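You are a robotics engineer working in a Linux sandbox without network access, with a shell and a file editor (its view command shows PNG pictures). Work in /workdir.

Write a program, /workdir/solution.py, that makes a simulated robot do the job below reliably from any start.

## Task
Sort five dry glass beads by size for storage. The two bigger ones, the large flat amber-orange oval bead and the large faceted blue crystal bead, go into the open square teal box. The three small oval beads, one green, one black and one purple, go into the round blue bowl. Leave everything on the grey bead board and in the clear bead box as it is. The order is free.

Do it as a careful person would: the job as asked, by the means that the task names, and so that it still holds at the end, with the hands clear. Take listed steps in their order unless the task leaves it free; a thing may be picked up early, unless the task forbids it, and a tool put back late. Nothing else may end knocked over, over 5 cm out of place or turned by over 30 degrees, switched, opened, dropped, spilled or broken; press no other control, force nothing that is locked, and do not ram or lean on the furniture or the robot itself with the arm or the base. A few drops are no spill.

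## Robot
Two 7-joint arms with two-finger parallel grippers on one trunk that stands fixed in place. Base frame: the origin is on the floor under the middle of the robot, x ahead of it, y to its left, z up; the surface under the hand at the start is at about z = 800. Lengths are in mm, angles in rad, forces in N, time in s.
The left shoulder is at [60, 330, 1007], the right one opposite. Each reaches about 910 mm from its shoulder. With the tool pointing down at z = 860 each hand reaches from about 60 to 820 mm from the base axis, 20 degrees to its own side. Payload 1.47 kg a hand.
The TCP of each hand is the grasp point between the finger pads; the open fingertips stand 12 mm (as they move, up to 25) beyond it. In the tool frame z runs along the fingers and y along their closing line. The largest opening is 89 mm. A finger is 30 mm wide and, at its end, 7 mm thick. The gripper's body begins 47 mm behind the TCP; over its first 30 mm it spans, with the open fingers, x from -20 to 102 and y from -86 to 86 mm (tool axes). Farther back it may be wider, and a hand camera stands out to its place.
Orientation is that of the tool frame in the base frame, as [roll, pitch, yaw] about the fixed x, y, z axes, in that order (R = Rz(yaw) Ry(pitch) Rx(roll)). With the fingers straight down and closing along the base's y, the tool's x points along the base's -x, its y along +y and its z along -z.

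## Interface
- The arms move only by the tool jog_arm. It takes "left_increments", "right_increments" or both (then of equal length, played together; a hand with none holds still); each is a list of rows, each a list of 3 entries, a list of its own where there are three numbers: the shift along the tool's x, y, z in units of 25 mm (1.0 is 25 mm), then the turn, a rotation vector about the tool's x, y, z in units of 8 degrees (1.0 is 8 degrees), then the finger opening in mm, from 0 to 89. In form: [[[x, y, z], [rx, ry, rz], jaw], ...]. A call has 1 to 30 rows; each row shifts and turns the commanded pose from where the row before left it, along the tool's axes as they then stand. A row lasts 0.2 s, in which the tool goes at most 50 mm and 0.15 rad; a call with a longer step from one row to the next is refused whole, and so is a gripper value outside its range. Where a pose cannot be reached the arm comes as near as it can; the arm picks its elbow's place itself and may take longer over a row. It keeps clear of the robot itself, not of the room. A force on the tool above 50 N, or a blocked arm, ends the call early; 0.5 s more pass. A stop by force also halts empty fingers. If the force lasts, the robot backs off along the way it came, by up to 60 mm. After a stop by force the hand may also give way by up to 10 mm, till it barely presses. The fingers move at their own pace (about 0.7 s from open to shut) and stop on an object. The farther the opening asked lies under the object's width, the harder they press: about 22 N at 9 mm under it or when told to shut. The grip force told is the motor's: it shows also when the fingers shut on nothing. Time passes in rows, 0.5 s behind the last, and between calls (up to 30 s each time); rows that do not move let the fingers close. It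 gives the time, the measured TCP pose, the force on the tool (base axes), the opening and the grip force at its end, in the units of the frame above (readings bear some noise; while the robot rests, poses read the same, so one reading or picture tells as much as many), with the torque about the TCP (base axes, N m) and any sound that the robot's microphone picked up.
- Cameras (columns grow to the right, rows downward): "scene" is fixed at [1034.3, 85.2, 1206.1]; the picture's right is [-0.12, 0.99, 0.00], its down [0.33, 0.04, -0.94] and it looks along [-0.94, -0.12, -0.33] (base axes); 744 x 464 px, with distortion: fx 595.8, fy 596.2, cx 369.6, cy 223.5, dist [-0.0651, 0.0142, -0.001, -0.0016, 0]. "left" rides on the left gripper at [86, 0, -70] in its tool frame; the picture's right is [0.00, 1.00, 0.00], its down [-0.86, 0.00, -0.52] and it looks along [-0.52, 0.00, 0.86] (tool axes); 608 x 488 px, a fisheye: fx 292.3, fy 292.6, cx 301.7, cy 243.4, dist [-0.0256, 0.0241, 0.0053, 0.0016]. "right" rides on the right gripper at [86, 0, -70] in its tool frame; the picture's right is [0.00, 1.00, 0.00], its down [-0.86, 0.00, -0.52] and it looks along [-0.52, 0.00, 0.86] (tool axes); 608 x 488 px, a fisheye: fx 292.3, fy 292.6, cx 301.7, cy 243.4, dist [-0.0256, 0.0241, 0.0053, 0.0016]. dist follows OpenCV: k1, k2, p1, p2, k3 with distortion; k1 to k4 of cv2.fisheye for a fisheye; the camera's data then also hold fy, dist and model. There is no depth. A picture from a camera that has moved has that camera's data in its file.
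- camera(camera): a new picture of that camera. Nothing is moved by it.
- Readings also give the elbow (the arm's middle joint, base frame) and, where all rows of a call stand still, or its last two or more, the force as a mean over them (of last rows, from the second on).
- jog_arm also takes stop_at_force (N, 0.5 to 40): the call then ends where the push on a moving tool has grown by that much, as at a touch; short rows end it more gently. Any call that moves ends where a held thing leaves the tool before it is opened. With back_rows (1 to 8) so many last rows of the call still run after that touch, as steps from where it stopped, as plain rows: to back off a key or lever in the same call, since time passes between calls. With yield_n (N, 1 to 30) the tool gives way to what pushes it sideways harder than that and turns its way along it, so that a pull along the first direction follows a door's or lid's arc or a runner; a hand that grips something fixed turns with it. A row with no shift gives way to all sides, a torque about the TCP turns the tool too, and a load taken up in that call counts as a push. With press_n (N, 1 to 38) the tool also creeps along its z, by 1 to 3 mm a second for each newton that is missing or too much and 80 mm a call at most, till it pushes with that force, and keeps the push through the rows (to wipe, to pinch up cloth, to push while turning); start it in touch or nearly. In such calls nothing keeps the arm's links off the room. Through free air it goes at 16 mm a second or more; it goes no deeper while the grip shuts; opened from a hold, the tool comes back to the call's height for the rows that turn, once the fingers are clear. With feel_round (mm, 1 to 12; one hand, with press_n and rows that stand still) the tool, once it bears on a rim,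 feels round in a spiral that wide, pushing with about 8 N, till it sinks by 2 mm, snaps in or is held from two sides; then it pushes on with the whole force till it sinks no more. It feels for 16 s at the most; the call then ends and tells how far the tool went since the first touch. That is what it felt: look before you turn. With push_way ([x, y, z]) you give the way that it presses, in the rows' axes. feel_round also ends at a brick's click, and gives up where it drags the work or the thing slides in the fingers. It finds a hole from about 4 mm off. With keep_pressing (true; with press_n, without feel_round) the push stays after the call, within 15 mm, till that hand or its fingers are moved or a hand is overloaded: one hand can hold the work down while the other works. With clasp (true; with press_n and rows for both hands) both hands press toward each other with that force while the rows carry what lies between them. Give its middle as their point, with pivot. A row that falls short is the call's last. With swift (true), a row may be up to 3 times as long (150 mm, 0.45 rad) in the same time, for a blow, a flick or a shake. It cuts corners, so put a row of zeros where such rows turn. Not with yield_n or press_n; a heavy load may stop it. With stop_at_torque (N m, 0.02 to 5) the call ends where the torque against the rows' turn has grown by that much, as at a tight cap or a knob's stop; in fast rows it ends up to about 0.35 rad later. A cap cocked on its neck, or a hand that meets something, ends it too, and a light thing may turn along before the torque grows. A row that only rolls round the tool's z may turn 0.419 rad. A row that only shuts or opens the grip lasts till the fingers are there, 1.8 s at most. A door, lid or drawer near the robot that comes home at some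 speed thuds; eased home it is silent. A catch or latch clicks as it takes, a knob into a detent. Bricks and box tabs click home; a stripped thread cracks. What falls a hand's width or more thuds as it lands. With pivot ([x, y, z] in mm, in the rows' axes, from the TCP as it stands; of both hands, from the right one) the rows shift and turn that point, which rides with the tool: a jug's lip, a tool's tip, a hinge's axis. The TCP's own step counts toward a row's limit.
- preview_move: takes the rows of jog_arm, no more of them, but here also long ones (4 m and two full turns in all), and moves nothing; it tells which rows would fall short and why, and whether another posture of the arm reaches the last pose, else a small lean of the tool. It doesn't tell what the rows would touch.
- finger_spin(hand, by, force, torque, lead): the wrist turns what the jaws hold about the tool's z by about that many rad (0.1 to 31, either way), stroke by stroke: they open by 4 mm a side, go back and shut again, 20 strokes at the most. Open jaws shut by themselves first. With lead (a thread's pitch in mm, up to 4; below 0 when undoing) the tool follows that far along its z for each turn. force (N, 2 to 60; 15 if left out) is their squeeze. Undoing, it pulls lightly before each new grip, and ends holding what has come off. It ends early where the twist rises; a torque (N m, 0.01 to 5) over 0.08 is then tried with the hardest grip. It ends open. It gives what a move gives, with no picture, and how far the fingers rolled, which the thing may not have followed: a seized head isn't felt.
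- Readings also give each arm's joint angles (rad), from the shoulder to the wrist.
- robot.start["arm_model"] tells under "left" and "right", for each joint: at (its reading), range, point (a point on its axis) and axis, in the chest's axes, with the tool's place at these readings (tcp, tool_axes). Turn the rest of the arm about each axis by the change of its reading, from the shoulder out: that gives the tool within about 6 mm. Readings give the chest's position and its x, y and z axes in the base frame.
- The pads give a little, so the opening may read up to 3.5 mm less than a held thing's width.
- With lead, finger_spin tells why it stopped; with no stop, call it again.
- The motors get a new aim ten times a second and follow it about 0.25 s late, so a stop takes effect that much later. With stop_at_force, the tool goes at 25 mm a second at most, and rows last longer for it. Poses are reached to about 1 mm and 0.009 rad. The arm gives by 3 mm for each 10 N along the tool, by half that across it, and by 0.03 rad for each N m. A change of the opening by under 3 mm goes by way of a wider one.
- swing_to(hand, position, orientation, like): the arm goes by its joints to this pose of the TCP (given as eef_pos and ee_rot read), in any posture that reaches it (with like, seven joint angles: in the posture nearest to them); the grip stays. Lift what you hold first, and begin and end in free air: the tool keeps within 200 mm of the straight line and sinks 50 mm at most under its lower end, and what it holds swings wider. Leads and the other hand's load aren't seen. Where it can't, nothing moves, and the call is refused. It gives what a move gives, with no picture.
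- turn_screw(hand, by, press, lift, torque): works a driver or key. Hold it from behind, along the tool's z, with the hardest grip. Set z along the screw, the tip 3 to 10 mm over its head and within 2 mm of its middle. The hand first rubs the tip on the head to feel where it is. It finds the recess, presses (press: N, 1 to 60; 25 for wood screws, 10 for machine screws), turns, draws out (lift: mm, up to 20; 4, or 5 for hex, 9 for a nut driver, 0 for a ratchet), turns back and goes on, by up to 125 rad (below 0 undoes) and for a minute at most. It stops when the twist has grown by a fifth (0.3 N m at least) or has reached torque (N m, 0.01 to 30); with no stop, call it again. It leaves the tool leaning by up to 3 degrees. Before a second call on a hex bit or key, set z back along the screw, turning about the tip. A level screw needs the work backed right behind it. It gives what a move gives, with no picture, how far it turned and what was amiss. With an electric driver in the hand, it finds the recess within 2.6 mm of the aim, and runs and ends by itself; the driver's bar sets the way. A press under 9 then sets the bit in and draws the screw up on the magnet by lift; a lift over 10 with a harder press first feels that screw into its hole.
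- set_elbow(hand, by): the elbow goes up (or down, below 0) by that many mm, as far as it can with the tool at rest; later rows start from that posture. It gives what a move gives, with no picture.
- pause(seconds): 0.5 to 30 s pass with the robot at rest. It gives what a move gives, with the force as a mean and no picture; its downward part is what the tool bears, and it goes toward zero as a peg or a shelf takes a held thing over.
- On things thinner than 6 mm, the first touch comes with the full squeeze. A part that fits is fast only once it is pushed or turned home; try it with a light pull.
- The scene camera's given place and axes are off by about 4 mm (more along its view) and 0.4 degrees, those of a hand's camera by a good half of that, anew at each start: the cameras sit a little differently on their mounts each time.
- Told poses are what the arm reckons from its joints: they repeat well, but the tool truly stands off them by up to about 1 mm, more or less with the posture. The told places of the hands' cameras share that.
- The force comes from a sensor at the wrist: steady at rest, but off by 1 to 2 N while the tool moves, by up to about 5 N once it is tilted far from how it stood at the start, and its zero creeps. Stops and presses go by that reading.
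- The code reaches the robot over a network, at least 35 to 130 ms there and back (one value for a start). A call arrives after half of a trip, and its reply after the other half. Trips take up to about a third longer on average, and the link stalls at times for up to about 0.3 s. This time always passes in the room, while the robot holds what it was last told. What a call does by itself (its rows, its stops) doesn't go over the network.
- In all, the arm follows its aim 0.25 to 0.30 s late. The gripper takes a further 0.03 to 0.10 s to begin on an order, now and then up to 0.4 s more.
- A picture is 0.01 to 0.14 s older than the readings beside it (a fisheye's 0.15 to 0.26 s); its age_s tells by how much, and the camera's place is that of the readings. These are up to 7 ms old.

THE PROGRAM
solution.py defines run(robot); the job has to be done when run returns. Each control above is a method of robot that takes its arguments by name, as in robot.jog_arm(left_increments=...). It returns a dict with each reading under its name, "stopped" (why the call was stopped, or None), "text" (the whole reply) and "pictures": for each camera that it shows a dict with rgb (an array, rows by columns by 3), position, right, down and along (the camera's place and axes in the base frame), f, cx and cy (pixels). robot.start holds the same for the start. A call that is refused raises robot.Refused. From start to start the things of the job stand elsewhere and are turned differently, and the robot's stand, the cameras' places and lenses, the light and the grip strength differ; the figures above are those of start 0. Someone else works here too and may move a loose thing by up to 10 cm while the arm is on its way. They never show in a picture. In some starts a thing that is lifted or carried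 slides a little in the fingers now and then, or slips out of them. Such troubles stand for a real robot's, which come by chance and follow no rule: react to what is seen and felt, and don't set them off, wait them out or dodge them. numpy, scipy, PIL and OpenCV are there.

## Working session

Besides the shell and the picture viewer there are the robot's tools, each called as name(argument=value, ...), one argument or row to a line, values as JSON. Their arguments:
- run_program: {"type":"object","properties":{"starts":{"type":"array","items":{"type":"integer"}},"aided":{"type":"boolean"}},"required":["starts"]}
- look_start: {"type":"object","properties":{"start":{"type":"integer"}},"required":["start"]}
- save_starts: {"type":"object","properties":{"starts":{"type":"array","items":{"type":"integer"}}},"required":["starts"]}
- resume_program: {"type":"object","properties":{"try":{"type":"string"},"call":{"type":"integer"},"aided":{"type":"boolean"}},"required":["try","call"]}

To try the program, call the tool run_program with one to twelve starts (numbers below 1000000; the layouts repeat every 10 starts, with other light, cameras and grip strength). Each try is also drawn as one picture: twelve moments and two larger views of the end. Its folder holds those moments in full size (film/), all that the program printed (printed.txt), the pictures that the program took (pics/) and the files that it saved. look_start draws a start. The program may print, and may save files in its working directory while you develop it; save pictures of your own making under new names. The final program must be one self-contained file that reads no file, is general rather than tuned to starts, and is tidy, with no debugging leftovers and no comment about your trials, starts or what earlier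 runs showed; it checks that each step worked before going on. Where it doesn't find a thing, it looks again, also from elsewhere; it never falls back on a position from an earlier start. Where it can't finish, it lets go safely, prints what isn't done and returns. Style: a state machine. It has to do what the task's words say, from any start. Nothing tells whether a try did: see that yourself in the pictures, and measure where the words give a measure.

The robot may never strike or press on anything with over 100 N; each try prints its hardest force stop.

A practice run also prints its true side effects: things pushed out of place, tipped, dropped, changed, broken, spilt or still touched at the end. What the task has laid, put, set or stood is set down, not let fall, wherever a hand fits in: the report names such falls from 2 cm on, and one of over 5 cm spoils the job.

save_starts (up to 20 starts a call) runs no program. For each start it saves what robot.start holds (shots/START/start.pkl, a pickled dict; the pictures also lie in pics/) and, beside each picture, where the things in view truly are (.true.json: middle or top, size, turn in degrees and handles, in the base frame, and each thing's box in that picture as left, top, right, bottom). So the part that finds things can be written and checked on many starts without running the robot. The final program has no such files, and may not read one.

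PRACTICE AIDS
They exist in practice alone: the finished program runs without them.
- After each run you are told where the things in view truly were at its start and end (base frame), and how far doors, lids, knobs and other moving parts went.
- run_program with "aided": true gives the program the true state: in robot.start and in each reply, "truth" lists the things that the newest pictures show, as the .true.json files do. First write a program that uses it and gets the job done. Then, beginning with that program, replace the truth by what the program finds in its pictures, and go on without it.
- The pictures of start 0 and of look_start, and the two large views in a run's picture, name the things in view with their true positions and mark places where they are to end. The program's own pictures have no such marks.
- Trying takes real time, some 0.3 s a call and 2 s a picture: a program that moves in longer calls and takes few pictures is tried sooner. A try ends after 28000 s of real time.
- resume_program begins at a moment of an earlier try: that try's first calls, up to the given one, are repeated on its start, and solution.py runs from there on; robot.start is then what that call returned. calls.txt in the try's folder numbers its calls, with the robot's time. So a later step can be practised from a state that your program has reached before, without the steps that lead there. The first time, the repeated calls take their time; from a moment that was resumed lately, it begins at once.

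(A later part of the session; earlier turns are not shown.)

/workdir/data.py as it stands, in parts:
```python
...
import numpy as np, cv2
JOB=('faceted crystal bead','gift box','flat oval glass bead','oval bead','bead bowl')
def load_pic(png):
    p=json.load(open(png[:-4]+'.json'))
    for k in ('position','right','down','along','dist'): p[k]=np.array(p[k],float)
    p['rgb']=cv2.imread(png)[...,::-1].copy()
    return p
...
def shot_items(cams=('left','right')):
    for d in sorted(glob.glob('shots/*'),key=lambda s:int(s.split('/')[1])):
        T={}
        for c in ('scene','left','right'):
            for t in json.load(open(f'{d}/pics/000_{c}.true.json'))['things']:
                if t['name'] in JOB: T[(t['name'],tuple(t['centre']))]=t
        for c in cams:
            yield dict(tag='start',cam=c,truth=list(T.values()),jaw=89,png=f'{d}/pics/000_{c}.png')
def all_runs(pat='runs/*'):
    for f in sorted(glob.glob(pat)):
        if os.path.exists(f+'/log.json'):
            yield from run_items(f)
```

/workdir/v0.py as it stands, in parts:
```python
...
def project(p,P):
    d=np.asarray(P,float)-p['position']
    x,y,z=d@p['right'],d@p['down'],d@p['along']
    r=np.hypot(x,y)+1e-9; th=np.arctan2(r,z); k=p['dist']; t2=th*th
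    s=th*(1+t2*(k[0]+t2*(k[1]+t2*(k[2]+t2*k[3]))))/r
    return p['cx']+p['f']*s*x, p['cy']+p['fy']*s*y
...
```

View /workdir/view/cont.png

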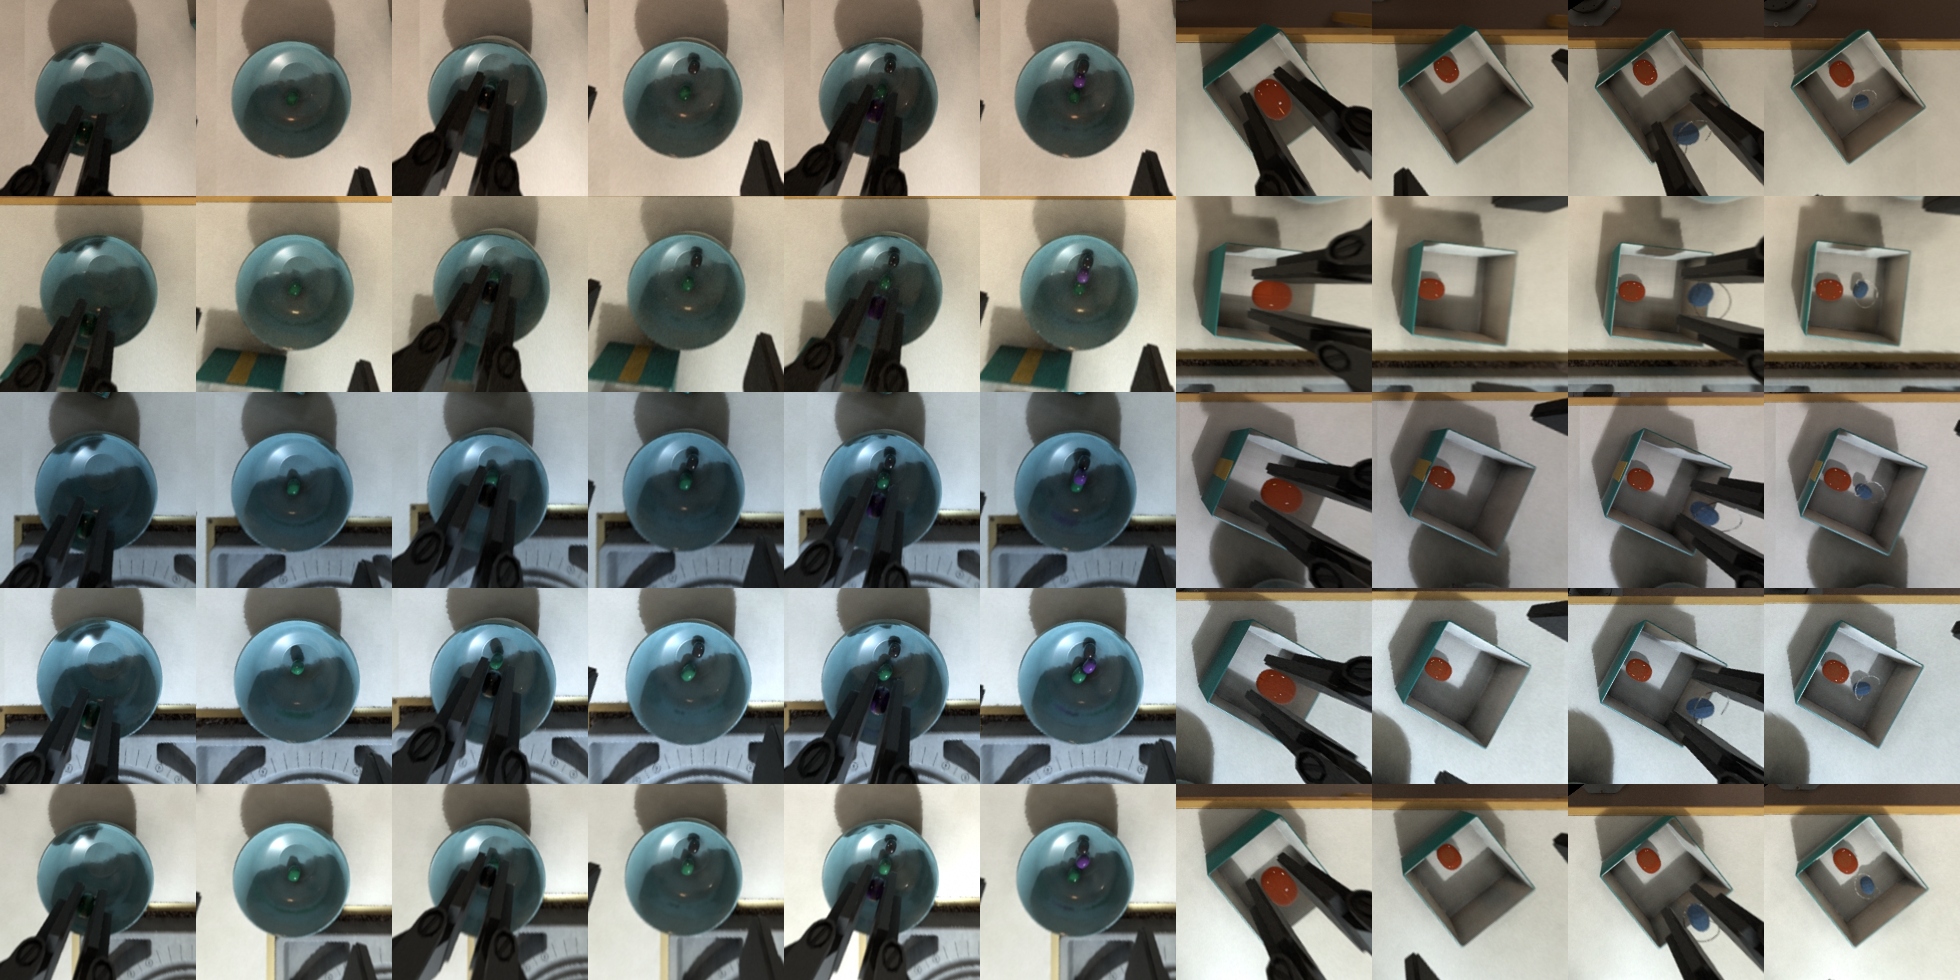

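```bash
cd /workdir; cat > stats.py <<'EOF'
from data import *; from v0 import *
def white(p):
    # pale table pixels
    im=p['rgb'][:400].astype('f4')+1
    g=cv2.GaussianBlur(im,(0,0),2); L=g.mean(2)
    c=np.log(g); sat=c.max(2)-c.min(2)
    ok=(L>0.55*np.percentile(L,90))&(sat<0.45)&(g.max(2)<250)
    return np.median(g[ok],0)
pts={k:[] for k in ('oval','oval_in','amber','amber_in','crystal','crystal_in','bowl','teal','table')}
for it in list(shot_items())+list(all_runs('runs/003*')):
    if it['tag'] in ('lifted','over'): continue
    p=load_pic(it['png']); w=white(p)
    def samp(P,r=1):
        u,v=project(p,P); u=int(round(u)); v=int(round(v))
        if not(60<u<548 and 5<v<290): return None
        c=np.median(p['rgb'][v-r:v+r+1,u-r:u+r+1].reshape(-1,3).astype(float),0)+4
        c=np.log(c/(w+4)); return c[1]-c[0],c[2]-c[1],c.mean()
    for t in it['truth']:
        c=np.array(t['centre']); n=t['name']
        def add(k,P):
            s=samp(P)
            if s: pts[k].append(s)
        if n=='oval bead': add('oval' if c[2]<807 else 'oval_in',c)
        elif 'flat' in n: add('amber' if c[2]<806 else 'amber_in',c)
        elif 'crystal' in n:
            a=np.radians(t['yaw']); add('crystal' if c[2]<808 else 'crystal_in',c+[-3*np.cos(a)-3*np.sin(a),-3*np.sin(a)+3*np.cos(a),0])
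        elif 'bowl' in n:
            for a in np.arange(0,6.2,1):
                add('bowl',[c[0]+42*np.cos(a),c[1]+42*np.sin(a),841]); add('table',[c[0]+62*np.cos(a),c[1]+62*np.sin(a),841])
        elif 'box' in n:
            for k in range(4):
                a=np.radians(t['yaw']+90*k); nn=np.array([np.cos(a),np.sin(a),0]); tt=np.array([-nn[1],nn[0],0])
                d=p['position']-(c+40*nn)
                if d@nn/np.linalg.norm(d)>0.3:
                    for s in(-25,25): add('teal',c+40*nn+s*tt)
col=dict(oval=(0,0,0),oval_in=(255,0,255),amber=(0,120,255),amber_in=(0,0,200),crystal=(255,0,0),crystal_in=(255,150,0),bowl=(200,200,0),teal=(0,160,0),table=(150,150,150))
im=np.full((700,1500,3),255,np.uint8)
for g in np.arange(-1.5,1.6,0.5):
    cv2.line(im,(int(400+g*250),0),(int(400+g*250),700),(220,220,220)); cv2.line(im,(0,int(350-g*250)),(800,int(350-g*250)),(220,220,220)); cv2.line(im,(int(1150+g*250),0),(int(1150+g*250),700),(220,220,220))
    cv2.putText(im,str(g),(int(400+g*250),690),0,.5,(0,0,0)); cv2.putText(im,str(g),(0,int(350-g*250)),0,.5,(0,0,0));cv2.putText(im,str(g),(int(1150+g*250),690),0,.5,(0,0,0))
for g in np.arange(-2.5,0.1,0.5): cv2.line(im,(800,int(50-g*250)),(1500,int(50-g*250)),(220,220,220)); cv2.putText(im,str(g),(800,int(50-g*250)),0,.5,(0,0,0))
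for i,k in enumerate(['table','bowl','teal','oval','oval_in','amber','amber_in','crystal','crystal_in']):
    cv2.putText(im,k,(40,20+18*i),0,.6,col[k],2)
    for a,b,l in pts[k]:
        cv2.circle(im,(int(400+a*250),int(350-b*250)),2,col[k],-1); cv2.circle(im,(int(1150+a*250),int(50-l*250)),2,col[k],-1)
cv2.imwrite('view/stats.png',im)
EOF
python3 stats.py
```

```text
(no output)
```

View /workdir/view/stats.png

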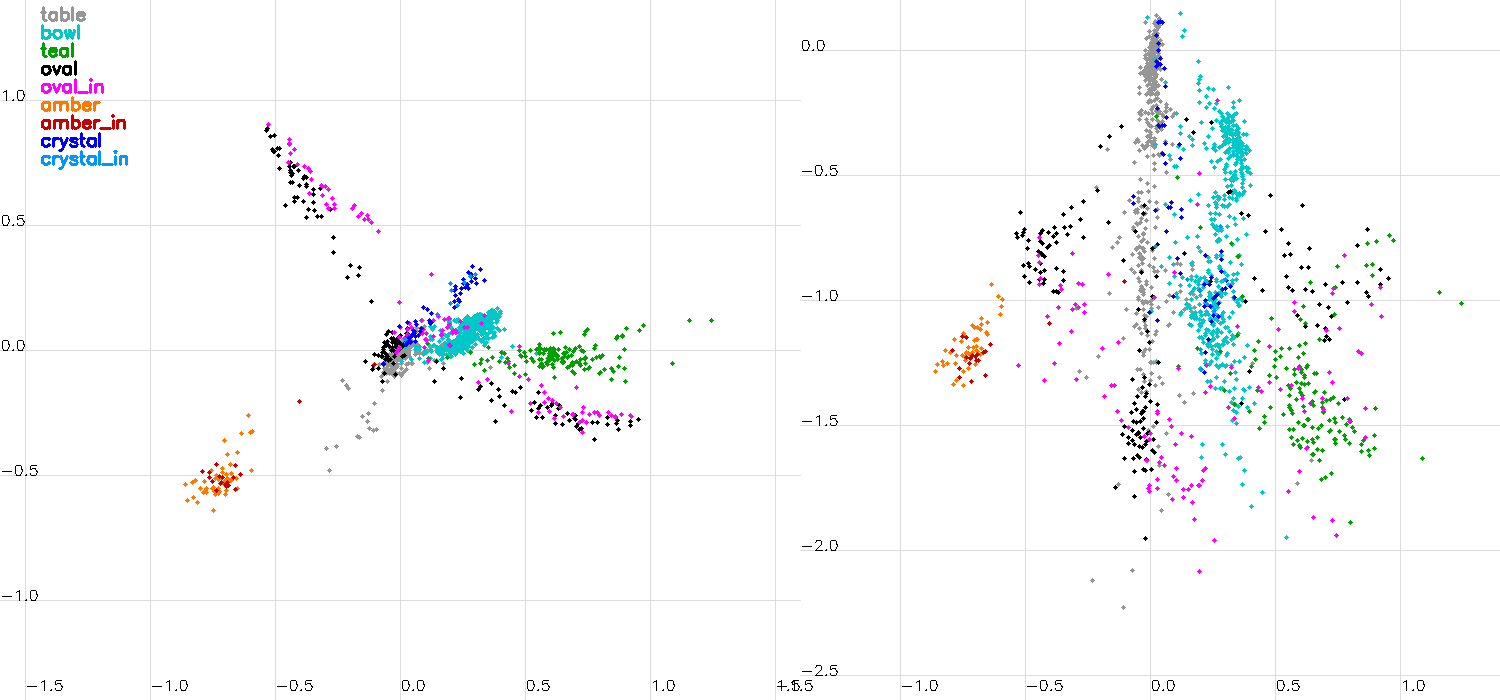

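```bash
cd /workdir; cat > vision.py <<'EOF'
import math
from dataclasses import dataclass

import cv2
import numpy as np
from scipy import ndimage

# ---------------------------------------------------------------- the things

TABLE = 800.0
BOWL_RADIUS, BOWL_HEIGHT, BOWL_FLOOR = 49.5, 41.0, 7.0
BOX_HALF, BOX_HEIGHT, BOX_FLOOR = 39.5, 32.0, 3.5
AREA = (170.0, 800.0, -560.0, 560.0)  # x and y limits of what is searched


@dataclass(frozen=True)
class Kind:
    """A bead: its glass body, the radius of all of it, and its tint (log G/R, log B/G)."""
    name: str
    goal: str
    length: float
    width: float
    height: float
    radius: float
    tint: tuple


KINDS = (
    Kind("green", "bowl", 14, 12, 10, 7, (0.68, -0.25)),
    Kind("black", "bowl", 14, 12, 10, 7, (0.0, 0.0)),
    Kind("purple", "bowl", 14, 12, 10, 7, (-0.42, 0.70)),
    Kind("amber", "box", 27, 21, 9, 14, (-0.73, -0.53)),
    Kind("crystal", "box", 15, 12, 12, 19, (0.27, 0.27)),  # it carries a wire hoop
)


@dataclass
class Vessel:
    name: str
    xy: np.ndarray
    angle: float
    score: float

    def spread(self, xy):
        """Distance from the middle, 1 at the rim."""
        d = np.asarray(xy) - self.xy
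        if self.name == "bowl":
            return np.linalg.norm(d, axis=-1) / BOWL_RADIUS
        return np.abs(d @ turn(self.angle)).max(axis=-1) / BOX_HALF

    def relief(self, xy):
        """Height of the surface over the table."""
        s = self.spread(xy)
        if self.name == "bowl":
            h = np.minimum(BOWL_FLOOR + (BOWL_HEIGHT - BOWL_FLOOR) * (s / 0.95) ** 4.5, BOWL_HEIGHT)
        else:
            h = np.where(s < 0.95, BOX_FLOOR, BOX_HEIGHT)
        return np.where(s < 1.02, h, 0.0)


@dataclass
class Bead:
    kind: Kind
    xy: np.ndarray
    floor: float
    angle: float
    place: str
    score: float


def turn(angle):
    c, s = math.cos(angle), math.sin(angle)
    return np.array([[c, -s], [s, c]])


def ramp(value, low, high):
    return np.clip((value - low) / (high - low), 0.0, 1.0)


def fingertip(opening):
    """How far the fingertips stand beyond the TCP; they swing on links as they shut."""
    return math.sqrt(55.0 ** 2 - (opening / 2 - 9.0) ** 2) - 30.0


# ---------------------------------------------------------------- seeing

def ring(inner, outer):
    n = int(math.ceil(outer))
    r = np.hypot(*np.mgrid[-n:n + 1, -n:n + 1])
    return ((r >= inner) & (r <= outer)).astype(np.float32)


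def mean_over(values, valid, kernel):
    """Mean of the valid values under a sliding kernel, and the share of it that is valid."""
    kernel = kernel / kernel.sum()
    share = cv2.filter2D(valid.astype(np.float32), -1, kernel, borderType=cv2.BORDER_CONSTANT)
    total = cv2.filter2D((values * valid).astype(np.float32), -1, kernel, borderType=cv2.BORDER_CONSTANT)
    return total / np.maximum(share, 0.05), share


@dataclass
class Plan:
    """A picture laid flat on a level plane: tint a and b, log brightness, and where each cell lies."""
    a: np.ndarray
    b: np.ndarray
    light: np.ndarray
    valid: np.ndarray
    xy: np.ndarray
    cell: float


class View:
    """A picture of a hand's fisheye camera, with colours taken relative to the pale table."""

    def __init__(self, picture, opening):
        self.lens = picture
        self.position = np.asarray(picture["position"], float)
        self.axes = np.array([picture[k] for k in ("right", "down", "along")], float)
        rgb = cv2.GaussianBlur(np.asarray(picture["rgb"], np.float32), (0, 0), 0.6) + 4.0
        self.open = self._unhidden(rgb.shape[:2], opening)
        seen = rgb[self.open > 0]
        level = seen.mean(axis=1)
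        pale = (level > 0.55 * np.percentile(level, 90)) & (np.ptp(np.log(seen), axis=1) < 0.45)
        self.rgb = rgb / np.median(seen[pale] if pale.any() else seen, axis=0).astype(np.float32)

    def _pixels(self, rays):
        x, y, z = np.moveaxis(rays, -1, 0)
        r = np.hypot(x, y) + 1e-9
        theta = np.arctan2(r, z)
        k, t2 = self.lens["dist"], theta ** 2
        scale = theta * (1 + t2 * (k[0] + t2 * (k[1] + t2 * (k[2] + t2 * k[3])))) / r
        return self.lens["cx"] + self.lens["f"] * scale * x, self.lens["cy"] + self.lens["fy"] * scale * y

    def _unhidden(self, shape, opening):
        """Mask of the pixels that are neither behind the hand's own gripper nor outside the lens."""
        rows, cols = np.indices(shape)
        mask = (np.hypot(cols - self.lens["cx"], rows - self.lens["cy"]) < 1.06 * self.lens["f"]).astype(np.uint8)
        mount = np.array([[0, 1, 0], [-0.855, 0, -0.518], [-0.518, 0, 0.855]])
        pad, tip = opening / 2, fingertip(opening)
        blocks = [((-40, 40), (-70, 70), (-60, -41))]
        for side in (-1, 1):
            blocks.append(((-18, 18), (side * (pad - 3), side * (pad + 15)), (tip - 45, tip + 2)))
            blocks.append(((-18, 18), (side * (pad - 4), side * (pad + 48)), (-60, tip - 36)))
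        for block in blocks:
            points = np.stack(np.meshgrid(*[np.linspace(*span, 6) for span in block]), -1).reshape(-1, 3)
            outline = np.stack(self._pixels((points - (86, 0, -70)) @ mount.T), -1).astype(np.int32)
            cv2.fillConvexPoly(mask, cv2.convexHull(outline), 0)
        return mask

    def plan(self, middle, half, height, cell, angle=0.0):
        half = np.broadcast_to(half, 2)
        grid = np.stack(np.meshgrid(*[np.arange(-h, h + cell / 2, cell) for h in half], indexing="ij"), -1)
        xy = grid @ turn(angle).T + middle
        points = np.dstack([xy, np.full(xy.shape[:2], TABLE + height)]) - self.position
        u, v = (p.astype(np.float32) for p in self._pixels(points @ self.axes.T))
        red, green, blue = np.moveaxis(np.log(cv2.remap(self.rgb, u, v, cv2.INTER_LINEAR, borderMode=cv2.BORDER_REPLICATE)), -1, 0)
        valid = (cv2.remap(self.open, u, v, cv2.INTER_NEAREST) > 0)
        valid &= np.linalg.norm(points[..., :2], axis=-1) < -2.2 * points[..., 2]
        return Plan(green - red, blue - green, (red + green + blue) / 3, valid, xy, cell)

    def whole(self, height, cell):
        x0, x1, y0, y1 = AREA
        return self.plan(((x0 + x1) / 2, (y0 + y1) / 2), ((x1 - x0) / 2, (y1 - y0) / 2), height, cell)


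def peak(values):
    return np.unravel_index(np.argmax(values), values.shape)


def find_bowl(view):
    """The bowl shows as a light blue disc in the plane of its rim."""
    def blue(plan):
        return ramp(plan.a, 0.06, 0.18) * ramp(plan.a, 0.62, 0.48) * ramp(plan.b - 0.45 * plan.a, 0.12, 0.04)

    plan = view.whole(BOWL_HEIGHT, 2.0)
    inside, share = mean_over(blue(plan), plan.valid, ring(0, BOWL_RADIUS / 2))
    around, _ = mean_over(blue(plan), plan.valid, ring(BOWL_RADIUS / 2 + 1, BOWL_RADIUS / 2 + 6))
    fit = (inside - around) * (share > 0.4)
    middle, score = plan.xy[peak(fit)], float(fit.max())
    plan = view.plan(middle, 72, BOWL_HEIGHT, 1.0)
    inside, share = mean_over(blue(plan), plan.valid, ring(BOWL_RADIUS - 5, BOWL_RADIUS))
    around, _ = mean_over(blue(plan), plan.valid, ring(BOWL_RADIUS, BOWL_RADIUS + 5))
    fit = (inside - around) * (np.linalg.norm(plan.xy - middle, axis=-1) < 15)
    return Vessel("bowl", plan.xy[peak(fit)], 0.0, min(score, 1.3 * float(fit.max())) * min(1.0, share[peak(fit)] / 0.6))


def find_box(view):
    """The box shows as a square of edges in the plane of its rim, teal outside and white inside."""
    def teal(plan):
        return ramp(plan.a, 0.25, 0.45) * ramp(np.abs(plan.b), 0.2, 0.1) * ramp(plan.b - 0.2 * plan.a, 0.04, -0.02)

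    def square(middle, reach, angle, cell):
        plan = view.plan(middle, reach + BOX_HALF + 8, BOX_HEIGHT, cell, angle)
        half, near, far = (int(round(d / cell)) for d in (BOX_HALF, 1.5, 4.0))
        tint = np.clip(plan.a, 0.0, 0.35)
        valid = cv2.erode(plan.valid.astype(np.uint8), np.ones((2 * far + 1,) * 2, np.uint8))
        total, shown, weakest = 0.0, 0.0, 1.0
        for axis in (0, 1):
            line = np.ones((1, 2 * half - 3) if axis == 0 else (2 * half - 3, 1), np.float32)
            edge = ramp(np.maximum(*[np.abs(np.roll(plan.light, k, axis) - plan.light) for k in (near, -near)]), 0.03, 0.3)
            for out in (1, -1):
                rim = np.maximum(tint, np.roll(tint, -out * near, axis)) - np.roll(tint, out * near, axis)
                response = 0.6 * edge + np.clip(rim / 0.2, -1, 1) - np.roll(tint, out * far, axis) / 0.35
                side, share = (np.roll(m, -out * half, axis) for m in mean_over(response, valid, line))
                total, shown = total + side * share, shown + share
                weakest = np.minimum(weakest, np.where(share > 0.4, side, 1.0))
        fit = total / np.maximum(shown, 2.6) + 0.5 * np.minimum(weakest, 0.4) * (shown > 2)
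        fit[np.abs((plan.xy - middle) @ turn(angle)).max(axis=-1) > reach] = -1
        return Vessel("box", plan.xy[peak(fit)], angle, float(fit.max()))

    plan = view.whole(BOX_HEIGHT, 2.0)
    amount = cv2.filter2D((teal(plan) * plan.valid).astype(np.float32), -1, ring(0, 25))
    best = Vessel("box", np.zeros(2), 0.0, 0.0)
    for _ in range(3):
        if amount.max() < 3:
            break
        middle = plan.xy[peak(amount)]
        amount[np.linalg.norm(plan.xy - middle, axis=-1) < 110] = 0
        rough = max((square(middle, 85, angle, 1.5) for angle in np.radians(range(0, 90, 4))), key=lambda v: v.score)
        fine = [square(rough.xy, 6, rough.angle + d, 0.75) for d in np.radians(range(-4, 5))]
        best = max(fine + [best], key=lambda v: v.score)
    return best
EOF
cat > eval_c.py <<'EOF'
import sys,time
from data import *; from vision import *
res={}
t0=time.time(); n=0
items=list(shot_items())+list(all_runs(sys.argv[1]))
for it in items:
    p=load_pic(it['png']); v=View(p,it['jaw']); n+=1
    for name,f in (('bead bowl',find_bowl),('gift box',find_box)):
        r=f(v); T=[t for t in it['truth'] if t['name']==name]
        if T:
            e=r.xy-T[0]['centre'][:2]; da=(np.degrees(r.angle)-T[0]['yaw']+45)%90-45 if 'box' in name else 0
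            res.setdefault(name,[]).append((it['tag'],np.linalg.norm(e),da,r.score,it['png']))
        else: res.setdefault(name,[]).append((it['tag'],999,0,r.score,it['png']))
print('s/pic',(time.time()-t0)/n)
for name,R in res.items():
    print(name)
    for tag in sorted({r[0] for r in R}):
        g=np.array([r[1:4] for r in R if r[0]==tag]); ok=(g[:,0]<8)
        print('  %-9s n=%3d ok=%3d'%(tag,len(g),ok.sum()),'err',np.percentile(g[ok,0],[50,100]).round(1) if ok.any() else '','ang',np.abs(g[ok,1]).max().round(1) if ok.any() else '','score ok',np.percentile(g[ok,2],[0,10,50]).round(2) if ok.any() else '','bad',np.sort(g[~ok,2])[::-1][:4].round(2))
    print('  worst bad',[(r[4],round(r[1]),round(r[3],2)) for r in sorted(R,key=lambda r:-r[3]) if r[1]>=8][:4])
EOF
python3 eval_c.py 'runs/003*'
```

```text
s/pic 0.6750733818163712
bead bowl
  after     n= 25 ok= 23 err [3.2 7.8] ang 0.0 score ok [0.51 0.66 0.84] bad [0.51 0.08]
  hover860  n= 27 ok=  3 err [4.2 5.1] ang 0.0 score ok [0.42 0.48 0.68] bad [0.35 0.2  0.13 0.05]
  hover900  n= 26 ok=  5 err [3.6 5. ] ang 0.0 score ok [0.42 0.54 0.77] bad [0.39 0.38 0.37 0.1 ]
  lifted    n= 25 ok=  3 err [3.6 5.1] ang 0.0 score ok [0.58 0.61 0.75] bad [0.4  0.34 0.28 0.14]
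  over      n= 25 ok= 21 err [2.8 6.7] ang 0.0 score ok [0.41 0.62 0.88] bad [0.51 0.46 0.36 0.16]
  start     n= 40 ok= 37 err [4.1 7.6] ang 0.0 score ok [0.41 0.79 0.9 ] bad [0.45 0.04 0.01]
  survey    n= 10 ok=  8 err [3.2 7.2] ang 0.0 score ok [0.6  0.73 0.85] bad [0.87 0.57]
  survey2   n= 31 ok= 25 err [3.6 7.8] ang 0.0 score ok [0.54 0.59 0.8 ] bad [0.89 0.84 0.83 0.83]
  worst bad [('runs/003_start1/pics/054_right.png', 9, 0.89), ('runs/003_start4/pics/003_right.png', 8, 0.87), ('runs/003_start2/pics/132_left.png', 8, 0.84), ('runs/003_start4/pics/052_right.png', 8, 0.83)]
gift box
  after     n= 25 ok= 16 err [2.2 3.7] ang 2.0 score ok [0.66 0.69 1.26] bad [0.79 0.62 0.62 0.41]
  hover860  n= 27 ok=  4 err [2.5 4. ] ang 0.0 score ok [0.97 0.98 1.13] bad [0.47 0.43 0.33 0.31]
  hover900  n= 26 ok=  6 err [1.8 4.2] ang 1.0 score ok [0.6  0.63 1.09] bad [0.55 0.52 0.5  0.41]
  lifted    n= 25 ok=  6 err [3.7 5.4] ang 1.0 score ok [0.4  0.49 0.97] bad [0.42 0.42 0.41 0.41]
  over      n= 25 ok= 15 err [2.2 4.4] ang 1.0 score ok [0.71 0.74 0.97] bad [0.81 0.65 0.63 0.62]
  start     n= 40 ok= 34 err [3.2 7.1] ang 2.0 score ok [0.36 0.59 0.78] bad [0.94 0.29 0.28 0.21]
  survey    n= 10 ok=  8 err [3.1 5.6] ang 2.0 score ok [0.34 0.47 0.76] bad [0.93 0.28]
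  survey2   n= 31 ok= 23 err [2.6 7.1] ang 2.0 score ok [0.34 0.52 0.78] bad [0.94 0.93 0.9  0.33]
  worst bad [('shots/4/pics/000_right.png', 9, 0.94), ('runs/003_start4/pics/029_right.png', 10, 0.94), ('runs/003_start4/pics/003_right.png', 10, 0.93), ('runs/003_start4/pics/077_right.png', 9, 0.93)]
```

```bash
cd /workdir; cat > calib_truth.py <<'EOF'
import sys,pickle
from data import *; from vision import *
from scipy.optimize import least_squares
from scipy.spatial.transform import Rotation as Rot
obs={}
for it in all_runs('runs/003*'):
    p=load_pic(it['png']); v=View(p,it['jaw']); key=(it['png'].split('/')[1],it['cam'])
    for name,f,h,th in (('bead bowl',find_bowl,841,0.7),('gift box',find_box,832,0.7)):
        T=[t for t in it['truth'] if t['name']==name]
        if not T: continue
        r=f(v)
        if r.score>th and np.linalg.norm(r.xy-T[0]['centre'][:2])<14:
            obs.setdefault(key,[]).append((name,v.position,v.axes,np.r_[r.xy,h],np.array(T[0]['centre'][:2])))
    if it['tag'] in('hover900','hover860','survey','survey2'):
        for t in it['truth']:
            if t['name'] in('oval bead','flat oval glass bead') and t['centre'][2]<806:
                pl=v.plan(t['centre'][:2],18,5,0.5); m=((np.hypot(pl.a,pl.b)>0.35)|(pl.light<-1.25))
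                if pl.valid.all() and m.sum()>150 and not m[0].any() and not m[-1].any() and not m[:,0].any() and not m[:,-1].any():
                    obs.setdefault(key,[]).append(('bead',v.position,v.axes,np.r_[pl.xy[m].mean(0),805],np.array(t['centre'][:2])))
pickle.dump(obs,open('obs.pkl','wb'))
keys=sorted(obs)
def res(x,detail=False):
    out=[]
    for i,k in enumerate(keys):
        c=x[2+6*i:8+6*i]; R=Rot.from_rotvec(np.radians(c[3:])).as_matrix(); e=[]
        for name,pos,ax,P,T in obs[k]:
            ray=ax.T@R@ax@(P-pos); o=pos+ax.T@c[:3]; z=P[2]+{'bead bowl':x[0],'gift box':x[1],'bead':0}[name]
            e.append((o+ray*(z-o[2])/ray[2])[:2]-T)
        e=np.array(e); out+=list(e.ravel())+list(c[:3]/6)+list(c[3:]/1.0)
        if detail:
            e0=np.array([o[3][:2]-o[4] for o in obs[k]])
            print(k,len(e),'mount',c.round(2),'rms before',np.sqrt((e0**2).sum(1).mean()).round(1),'after',np.sqrt((e**2).sum(1).mean()).round(2),'max',np.linalg.norm(e,axis=1).max().round(1))
    return out
r=least_squares(res,np.zeros(2+6*len(keys)),loss='soft_l1'); print('height bias',r.x[:2]); res(r.x,True)
EOF
python3 calib_truth.py
```

```text
height bias [-0.99418418  0.65933217]
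('003_start1', 'left') 20 mount [1.6  2.84 1.62 0.02 0.11 0.02] rms before 3.9 after 1.06 max 1.8
('003_start1', 'right') 35 mount [ 1.64 -2.63 -1.66 -0.24  0.23  0.22] rms before 4.3 after 1.29 max 3.7
('003_start2', 'left') 15 mount [-0.64  2.44 -1.45 -0.31  0.28  0.13] rms before 6.3 after 4.0 max 13.3
('003_start2', 'right') 23 mount [-0.03 -0.18 -1.96 -0.26  0.   -0.12] rms before 2.6 after 1.39 max 3.5
('003_start3', 'left') 18 mount [-0.1  -1.46 -3.25  0.01  0.34  0.2 ] rms before 3.3 after 1.43 max 3.8
('003_start3', 'right') 43 mount [-0.38 -2.77 -0.04 -0.38  0.21 -0.07] rms before 2.1 after 1.56 max 4.4
('003_start4', 'left') 22 mount [-1.21  1.29 -0.71  0.01  0.3   0.02] rms before 2.5 after 1.45 max 3.0
('003_start4', 'right') 24 mount [ 0.03  3.11  7.73 -0.23 -0.11  0.33] rms before 6.5 after 1.56 max 4.1
('003_start5', 'left') 14 mount [-0.03 -1.08 -4.02 -0.29  0.   -0.24] rms before 4.0 after 1.55 max 2.8
('003_start5', 'right') 21 mount [ 1.06 -0.74 -1.3  -0.32  0.5   0.12] rms before 3.5 after 1.12 max 2.4
```

```bash
cd /workdir; cat >> vision.py <<'EOF'


def bare_table(plan):
    """Mask of the large, smooth and pale stretches: the lit table top."""
    light = cv2.GaussianBlur(plan.light, (0, 0), 1.0 / plan.cell)
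    slope = np.hypot(*np.gradient(light, plan.cell))
    plain = plan.valid & (light > -0.5) & (np.hypot(plan.a, plan.b) < 0.2) & (slope < 0.035)
    plain = cv2.morphologyEx(plain.astype(np.uint8), cv2.MORPH_OPEN, ring(0, 3 / plan.cell).astype(np.uint8))
    count, labels, stats, _ = cv2.connectedComponentsWithStats(plain, connectivity=4)
    large = [i for i in range(1, count) if stats[i, cv2.CC_STAT_AREA] * plan.cell ** 2 > 12000]
    return np.isin(labels, large)


def likeness(plan, kind):
    """How much each cell looks like the glass of this bead: 0 for its ground, about 1 for the bead."""
    if kind.name == "black":
        disc = ring(0, 11 / plan.cell).astype(np.uint8)
        darker = cv2.morphologyEx(plan.light, cv2.MORPH_CLOSE, disc) - plan.light
        darkness = np.minimum(ramp(-plan.light, 0.5, 1.5), ramp(darker, 0.1, 0.6))
        return darkness * ramp(np.hypot(plan.a, plan.b), 0.45, 0.25)
    a, b = kind.tint
    strength = (plan.a * a + plan.b * b) / (a * a + b * b)
    aside = np.abs(plan.a * b - plan.b * a) / (a * a + b * b)
    tolerance = {"green": 1.8, "crystal": 1.2}.get(kind.name, 0.6)
    return np.clip(strength - tolerance * aside, 0.0, 1.2) * ramp(-plan.light, 0.15, 0.45)


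def measure_bead(view, kind, near, floor):
    """Middle, direction and fit of the bead-like patch at this place, or None if it has the wrong shape."""
    height = floor + kind.height / 2
    plan = view.plan(near, kind.length / 2 + 14, height, 0.5)
    like = cv2.GaussianBlur(likeness(plan, kind), (0, 0), 1.0)
    core = np.linalg.norm(plan.xy - near, axis=-1) < 0.3 * kind.width
    level = float(np.percentile(like[core], 70))
    patch = like > (0.7 if kind.name == "black" else 0.5) * level
    patch = ndimage.binary_opening(ndimage.binary_fill_holes(patch), ring(0, 4))
    labels, _ = ndimage.label(patch)
    if not labels[core].any():
        return None
    patch = labels == np.bincount(labels[core & patch]).argmax()
    hull = cv2.convexHull(cv2.findNonZero(patch.astype(np.uint8)))
    whole = cv2.fillConvexPoly(np.zeros(patch.shape, np.uint8), hull, 1) > 0
    if plan.valid[whole].mean() < 0.9:
        return None
    xy = plan.xy[whole].mean(axis=0)
    # Seen at a slant, the bead's height stretches its outline away from the camera.
    slant = (xy - view.position[:2]) / (view.position[2] - TABLE - height)
    spread = np.cov(plan.xy[whole].T) - np.outer(slant, slant) * kind.height ** 2 / 16
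    values, vectors = np.linalg.eigh(spread)
    width, length = 4 * np.sqrt(np.maximum(values, 0.01))
    misfit = max(abs(math.log(width / kind.width)), abs(math.log(length / kind.length)))
    shape = float(ramp(misfit, 0.6, 0.25) * ramp(patch.sum() / whole.sum(), 0.65, 0.85))
    return (xy, math.atan2(vectors[1, 1], vectors[0, 1]), shape * min(level, 1.0)) if shape else None


def spot_beads(view, plan, where, floor, place):
    """All that looks like one of the beads among the cells marked in `where`, best first."""
    found = []
    for kind in KINDS:
        like = likeness(plan, kind)
        inside, share = mean_over(like, plan.valid, ring(0, 0.4 * kind.width / plan.cell))
        edge = kind.length / 2 + 3
        around, _ = mean_over(like, plan.valid, ring(edge / plan.cell, (edge + 5) / plan.cell))
        fit = (inside - around) * (share > 0.9) * where
        for _ in range(6):
            if fit.max() < 0.22:
                break
            near, contrast = plan.xy[peak(fit)], float(fit.max())
            fit[np.linalg.norm(plan.xy - near, axis=-1) < kind.length] = 0
            measured = measure_bead(view, kind, near, floor)
            if measured:
                xy, angle, score = measured
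                found.append(Bead(kind, xy, floor, angle, place, score * min(1.0, contrast / 0.6)))
    return sorted(found, key=lambda bead: -bead.score)


def beads_in(view, vessel):
    floor = BOWL_FLOOR + 0.5 if vessel.name == "bowl" else BOX_FLOOR
    plan = view.plan(vessel.xy, 70, floor + 5, 1.0)
    rim = view.plan(vessel.xy, 70, floor + 5, 1.0).xy
    top = BOWL_HEIGHT if vessel.name == "bowl" else BOX_HEIGHT
    rim = rim + (view.position[:2] - rim) * (top - floor - 5) / (view.position[2] - TABLE - floor - 5)
    where = (vessel.spread(plan.xy) < (0.75 if vessel.name == "bowl" else 0.95)) & (vessel.spread(rim) < 0.95)
    return spot_beads(view, plan, where, floor, vessel.name)


def behind(view, vessel, xy, height):
    """Which of these places the vessel covers in this view."""
    top = BOWL_HEIGHT if vessel.name == "bowl" else BOX_HEIGHT
    toward = (view.position[:2] - xy) / (view.position[2] - TABLE - height)
    foot = 0.75 if vessel.name == "bowl" else 1.0
    return np.any([vessel.spread(xy + toward * (top * k - height)) < 0.03 + foot + (1 - foot) * k for k in (0.2, 0.6, 1.0)], axis=0)


def beads_on_table(view, vessels):
    plan = view.whole(5.0, 1.0)
    bare = bare_table(plan)
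    where = mean_over(bare, plan.valid, ring(16, 26))[0] > 0.35
    for vessel in vessels:
        where |= vessel.spread(plan.xy) < 1.8
    for vessel in vessels:
        where &= ~behind(view, vessel, plan.xy, 5.0)
    return spot_beads(view, plan, where, 0.0, "table")
EOF
cat > eval_b.py <<'EOF'
import sys,time
from data import *; from vision import *
NAME={'green':'oval bead','black':'oval bead','purple':'oval bead','amber':'flat oval glass bead','crystal':'faceted crystal bead'}
items=(list(shot_items()) if 's' in sys.argv[2] else [])+(list(all_runs(sys.argv[1])) if 'r' in sys.argv[2] else [])
good={};bad=[];miss=[];t0=time.time();n=0; known={}
for it in items:
    key=it['png'].split('/')[1]
    K=known.setdefault(key,{})
    for t in it['truth']:
        if t['name'] in('bead bowl','gift box'): K[t['name']]=Vessel(t['name'].split()[1],np.array(t['centre'][:2]),np.radians(t['yaw']),1)
    if it['tag'] in('lifted',): continue
    p=load_pic(it['png']); v=View(p,it['jaw']); n+=1
    ves=list(K.values())
    for i,(x,f) in enumerate([(x,find_bowl if x.name=='bowl' else find_box) for x in ves]):
        if x.name=='bowl':
            r=f(v)
            if np.linalg.norm(r.xy-x.xy)<12 and r.score>0.6: ves[i]=r
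    B=beads_on_table(v,ves)
    for x in ves:
        if np.linalg.norm(x.xy-v.position[:2])<0.9*(v.position[2]-800): B+=beads_in(v,x)
    hit=set()
    for b in B:
        T=[(np.linalg.norm(b.xy-t['centre'][:2]),i) for i,t in enumerate(it['truth']) if t['name']==NAME[b.kind.name]]
        if T and min(T)[0]<(15 if b.kind.name=='crystal' else 11) and min(T)[1] not in hit:
            d,i=min(T); hit.add(i); t=it['truth'][i]
            close=np.linalg.norm(np.r_[b.xy,800]-v.position)<210
            good.setdefault((b.kind.name,b.place,'close' if close else 'far'),[]).append((b.score,d,(np.degrees(b.angle)-t['yaw']+90)%180-90))
        else: bad.append((round(b.score,2),b.kind.name,b.place,b.xy.round(),it['png']))
    for i,t in enumerate(it['truth']):
        if t['name'] in NAME.values() and i not in hit and t['centre'][2]<825:
            pl=v.plan(t['centre'][:2],9,t['centre'][2]-800,1.0)
            on=t['centre'][2]<807.5
            sl=np.linalg.norm(np.subtract(t['centre'][:2],v.position[:2]))/(v.position[2]-800)
            if pl.valid.all() and sl<(1.2 if on else 0.75) and not(on and any(behind(v,x,np.array(t['centre'][:2]),5) for x in ves)): miss.append((it['tag'],t['name'][:6],t['centre'],round(sl,2),it['png']))
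print('s/pic',(time.time()-t0)/n)
for k in sorted(good):
    g=np.array(good[k]); print(k,len(g),'score',np.percentile(g[:,0],[0,10,50]).round(2),'err',np.percentile(g[:,1],[50,100]).round(1),'ang',np.percentile(np.abs(g[:,2]),[50,90,100]).round())
print('false',len(bad),'over .3:',sum(b[0]>.3 for b in bad))
for b in sorted(bad,key=lambda b:-b[0])[:14]: print('  ',*b)
print('miss',len(miss))
for m in miss[:14]: print('  ',*m)
EOF
python3 eval_b.py 'runs/003*' sr
```

```text
s/pic 1.4751893890940624
('amber', 'box', 'close') 15 score [0.95 0.97 1.  ] err [2.8 3.5] ang [1. 1. 2.]
('amber', 'box', 'far') 8 score [0.92 0.93 0.99] err [2.2 3. ] ang [2. 6. 7.]
('amber', 'table', 'close') 10 score [1. 1. 1.] err [2.2 4.8] ang [1. 2. 2.]
('amber', 'table', 'far') 77 score [0.27 0.62 0.98] err [ 3.7 10.3] ang [ 3. 11. 28.]
('black', 'bowl', 'close') 16 score [0.42 0.58 0.99] err [3.8 9.2] ang [39. 65. 82.]
('black', 'bowl', 'far') 15 score [0.29 0.46 1.  ] err [ 4.4 10.2] ang [20. 27. 28.]
('black', 'table', 'close') 15 score [0.63 0.79 0.97] err [2.8 4.9] ang [ 9. 21. 54.]
('black', 'table', 'far') 39 score [0.   0.19 0.55] err [3.1 7.8] ang [13. 34. 65.]
('crystal', 'box', 'close') 5 score [0.97 0.97 1.  ] err [4.7 6.1] ang [ 7. 23. 29.]
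('crystal', 'box', 'far') 4 score [0.96 0.98 1.  ] err [5.  5.2] ang [4. 4. 5.]
('crystal', 'table', 'close') 14 score [0.75 0.93 1.  ] err [3.8 6.8] ang [ 3. 25. 38.]
('crystal', 'table', 'far') 26 score [0.07 0.2  0.8 ] err [ 4.5 14.8] ang [17. 53. 77.]
('green', 'bowl', 'close') 15 score [0.76 0.86 1.  ] err [2.2 3.6] ang [29. 57. 64.]
('green', 'bowl', 'far') 16 score [0.67 0.7  0.86] err [4.3 7.1] ang [70. 84. 87.]
('green', 'table', 'close') 10 score [0.25 0.82 0.99] err [2.6 4. ] ang [ 3. 20. 39.]
('green', 'table', 'far') 20 score [0.   0.05 0.25] err [3.8 5.7] ang [13. 26. 63.]
('purple', 'bowl', 'close') 5 score [0.37 0.55 0.99] err [2.5 3.4] ang [18. 63. 88.]
('purple', 'bowl', 'far') 8 score [0.46 0.76 0.91] err [3.1 6.3] ang [12. 37. 69.]
('purple', 'table', 'close') 12 score [0.95 1.   1.  ] err [2.8 4. ] ang [ 3.  9. 17.]
('purple', 'table', 'far') 39 score [0.07 0.15 0.67] err [3.2 7.3] ang [14. 28. 38.]
false 272 over .3: 92
   1.0 black box [308. 268.] shots/1/pics/000_left.png
   1.0 black box [296. 176.] shots/1/pics/000_left.png
   1.0 black box [388.  48.] shots/3/pics/000_right.png
   1.0 black box [283.  -3.] shots/16/pics/000_right.png
   1.0 black box [297. 175.] runs/003_start1/pics/092_left.png
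   1.0 black box [298. 175.] runs/003_start1/pics/118_left.png
   1.0 black box [309. 268.] runs/003_start1/pics/118_left.png
   1.0 black box [301. 177.] runs/003_start1/pics/139_left.png
   1.0 black box [298. 176.] runs/003_start1/pics/141_left.png
   1.0 black box [440.  83.] runs/003_start4/pics/103_left.png
   1.0 black box [421.  49.] runs/003_start5/pics/006_left.png
   1.0 black box [421.  49.] runs/003_start5/pics/131_left.png
   0.99 black box [385. 112.] shots/14/pics/000_right.png
   0.99 black box [296. 176.] runs/003_start1/pics/004_left.png
miss 64
   start oval b [461.0, -134.0, 805.0] 1.15 shots/1/pics/000_left.png
   start oval b [614.0, -179.0, 805.0] 0.88 shots/2/pics/000_right.png
   start oval b [453.0, -217.0, 805.0] 0.4 shots/2/pics/000_right.png
   start oval b [538.0, -175.0, 805.0] 0.94 shots/4/pics/000_left.png
   start oval b [507.0, -216.0, 805.0] 0.98 shots/4/pics/000_left.png
   start oval b [570.0, -254.0, 805.0] 1.14 shots/4/pics/000_left.png
   start oval b [580.0, -150.0, 805.0] 0.72 shots/5/pics/000_right.png
   start oval b [506.0, -166.0, 805.0] 0.49 shots/5/pics/000_right.png
   start oval b [627.0, -297.0, 805.0] 0.95 shots/5/pics/000_right.png
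   start oval b [374.0, -215.0, 805.0] 0.8 shots/6/pics/000_left.png
   start oval b [462.0, -368.0, 805.0] 1.2 shots/6/pics/000_left.png
   start facete [470.0, 201.0, 807.0] 1.13 shots/6/pics/000_right.png
   start oval b [374.0, -215.0, 805.0] 0.3 shots/6/pics/000_right.png
   start facete [505.0, 297.0, 807.0] 0.65 shots/7/pics/000_left.png
```

```bash
cd /workdir; python3 - <<'EOF'
from data import *; from vision import *
tiles=[]
for it in shot_items():
    p=load_pic(it['png']); v=View(p,89)
    for t in it['truth']:
        if t['name'] in('oval bead','faceted crystal bead') and (t['centre'][1]>0)==(it['cam']=='left') and abs(v.position[1])<300:
            pl=v.plan(t['centre'][:2],24,5,0.4)
            rgb=np.exp(np.dstack([pl.light-(2*pl.a+pl.b)/3,pl.light+(pl.a-pl.b)/3,pl.light+(pl.a+2*pl.b)/3]))
            im=np.clip(rgb*220,0,255).astype(np.uint8)[:120,:120].copy()
            cv2.putText(im,it['png'].split('/')[1],(2,12),0,.4,(255,0,0)); tiles.append(im)
tiles=tiles[:75]+[tiles[0]*0]*(75-len(tiles[:75]))
cv2.imwrite('view/far.png',np.vstack([np.hstack(tiles[k:k+15]) for k in range(0,75,15)])[...,::-1])
EOF
```

```text
(no output)
```

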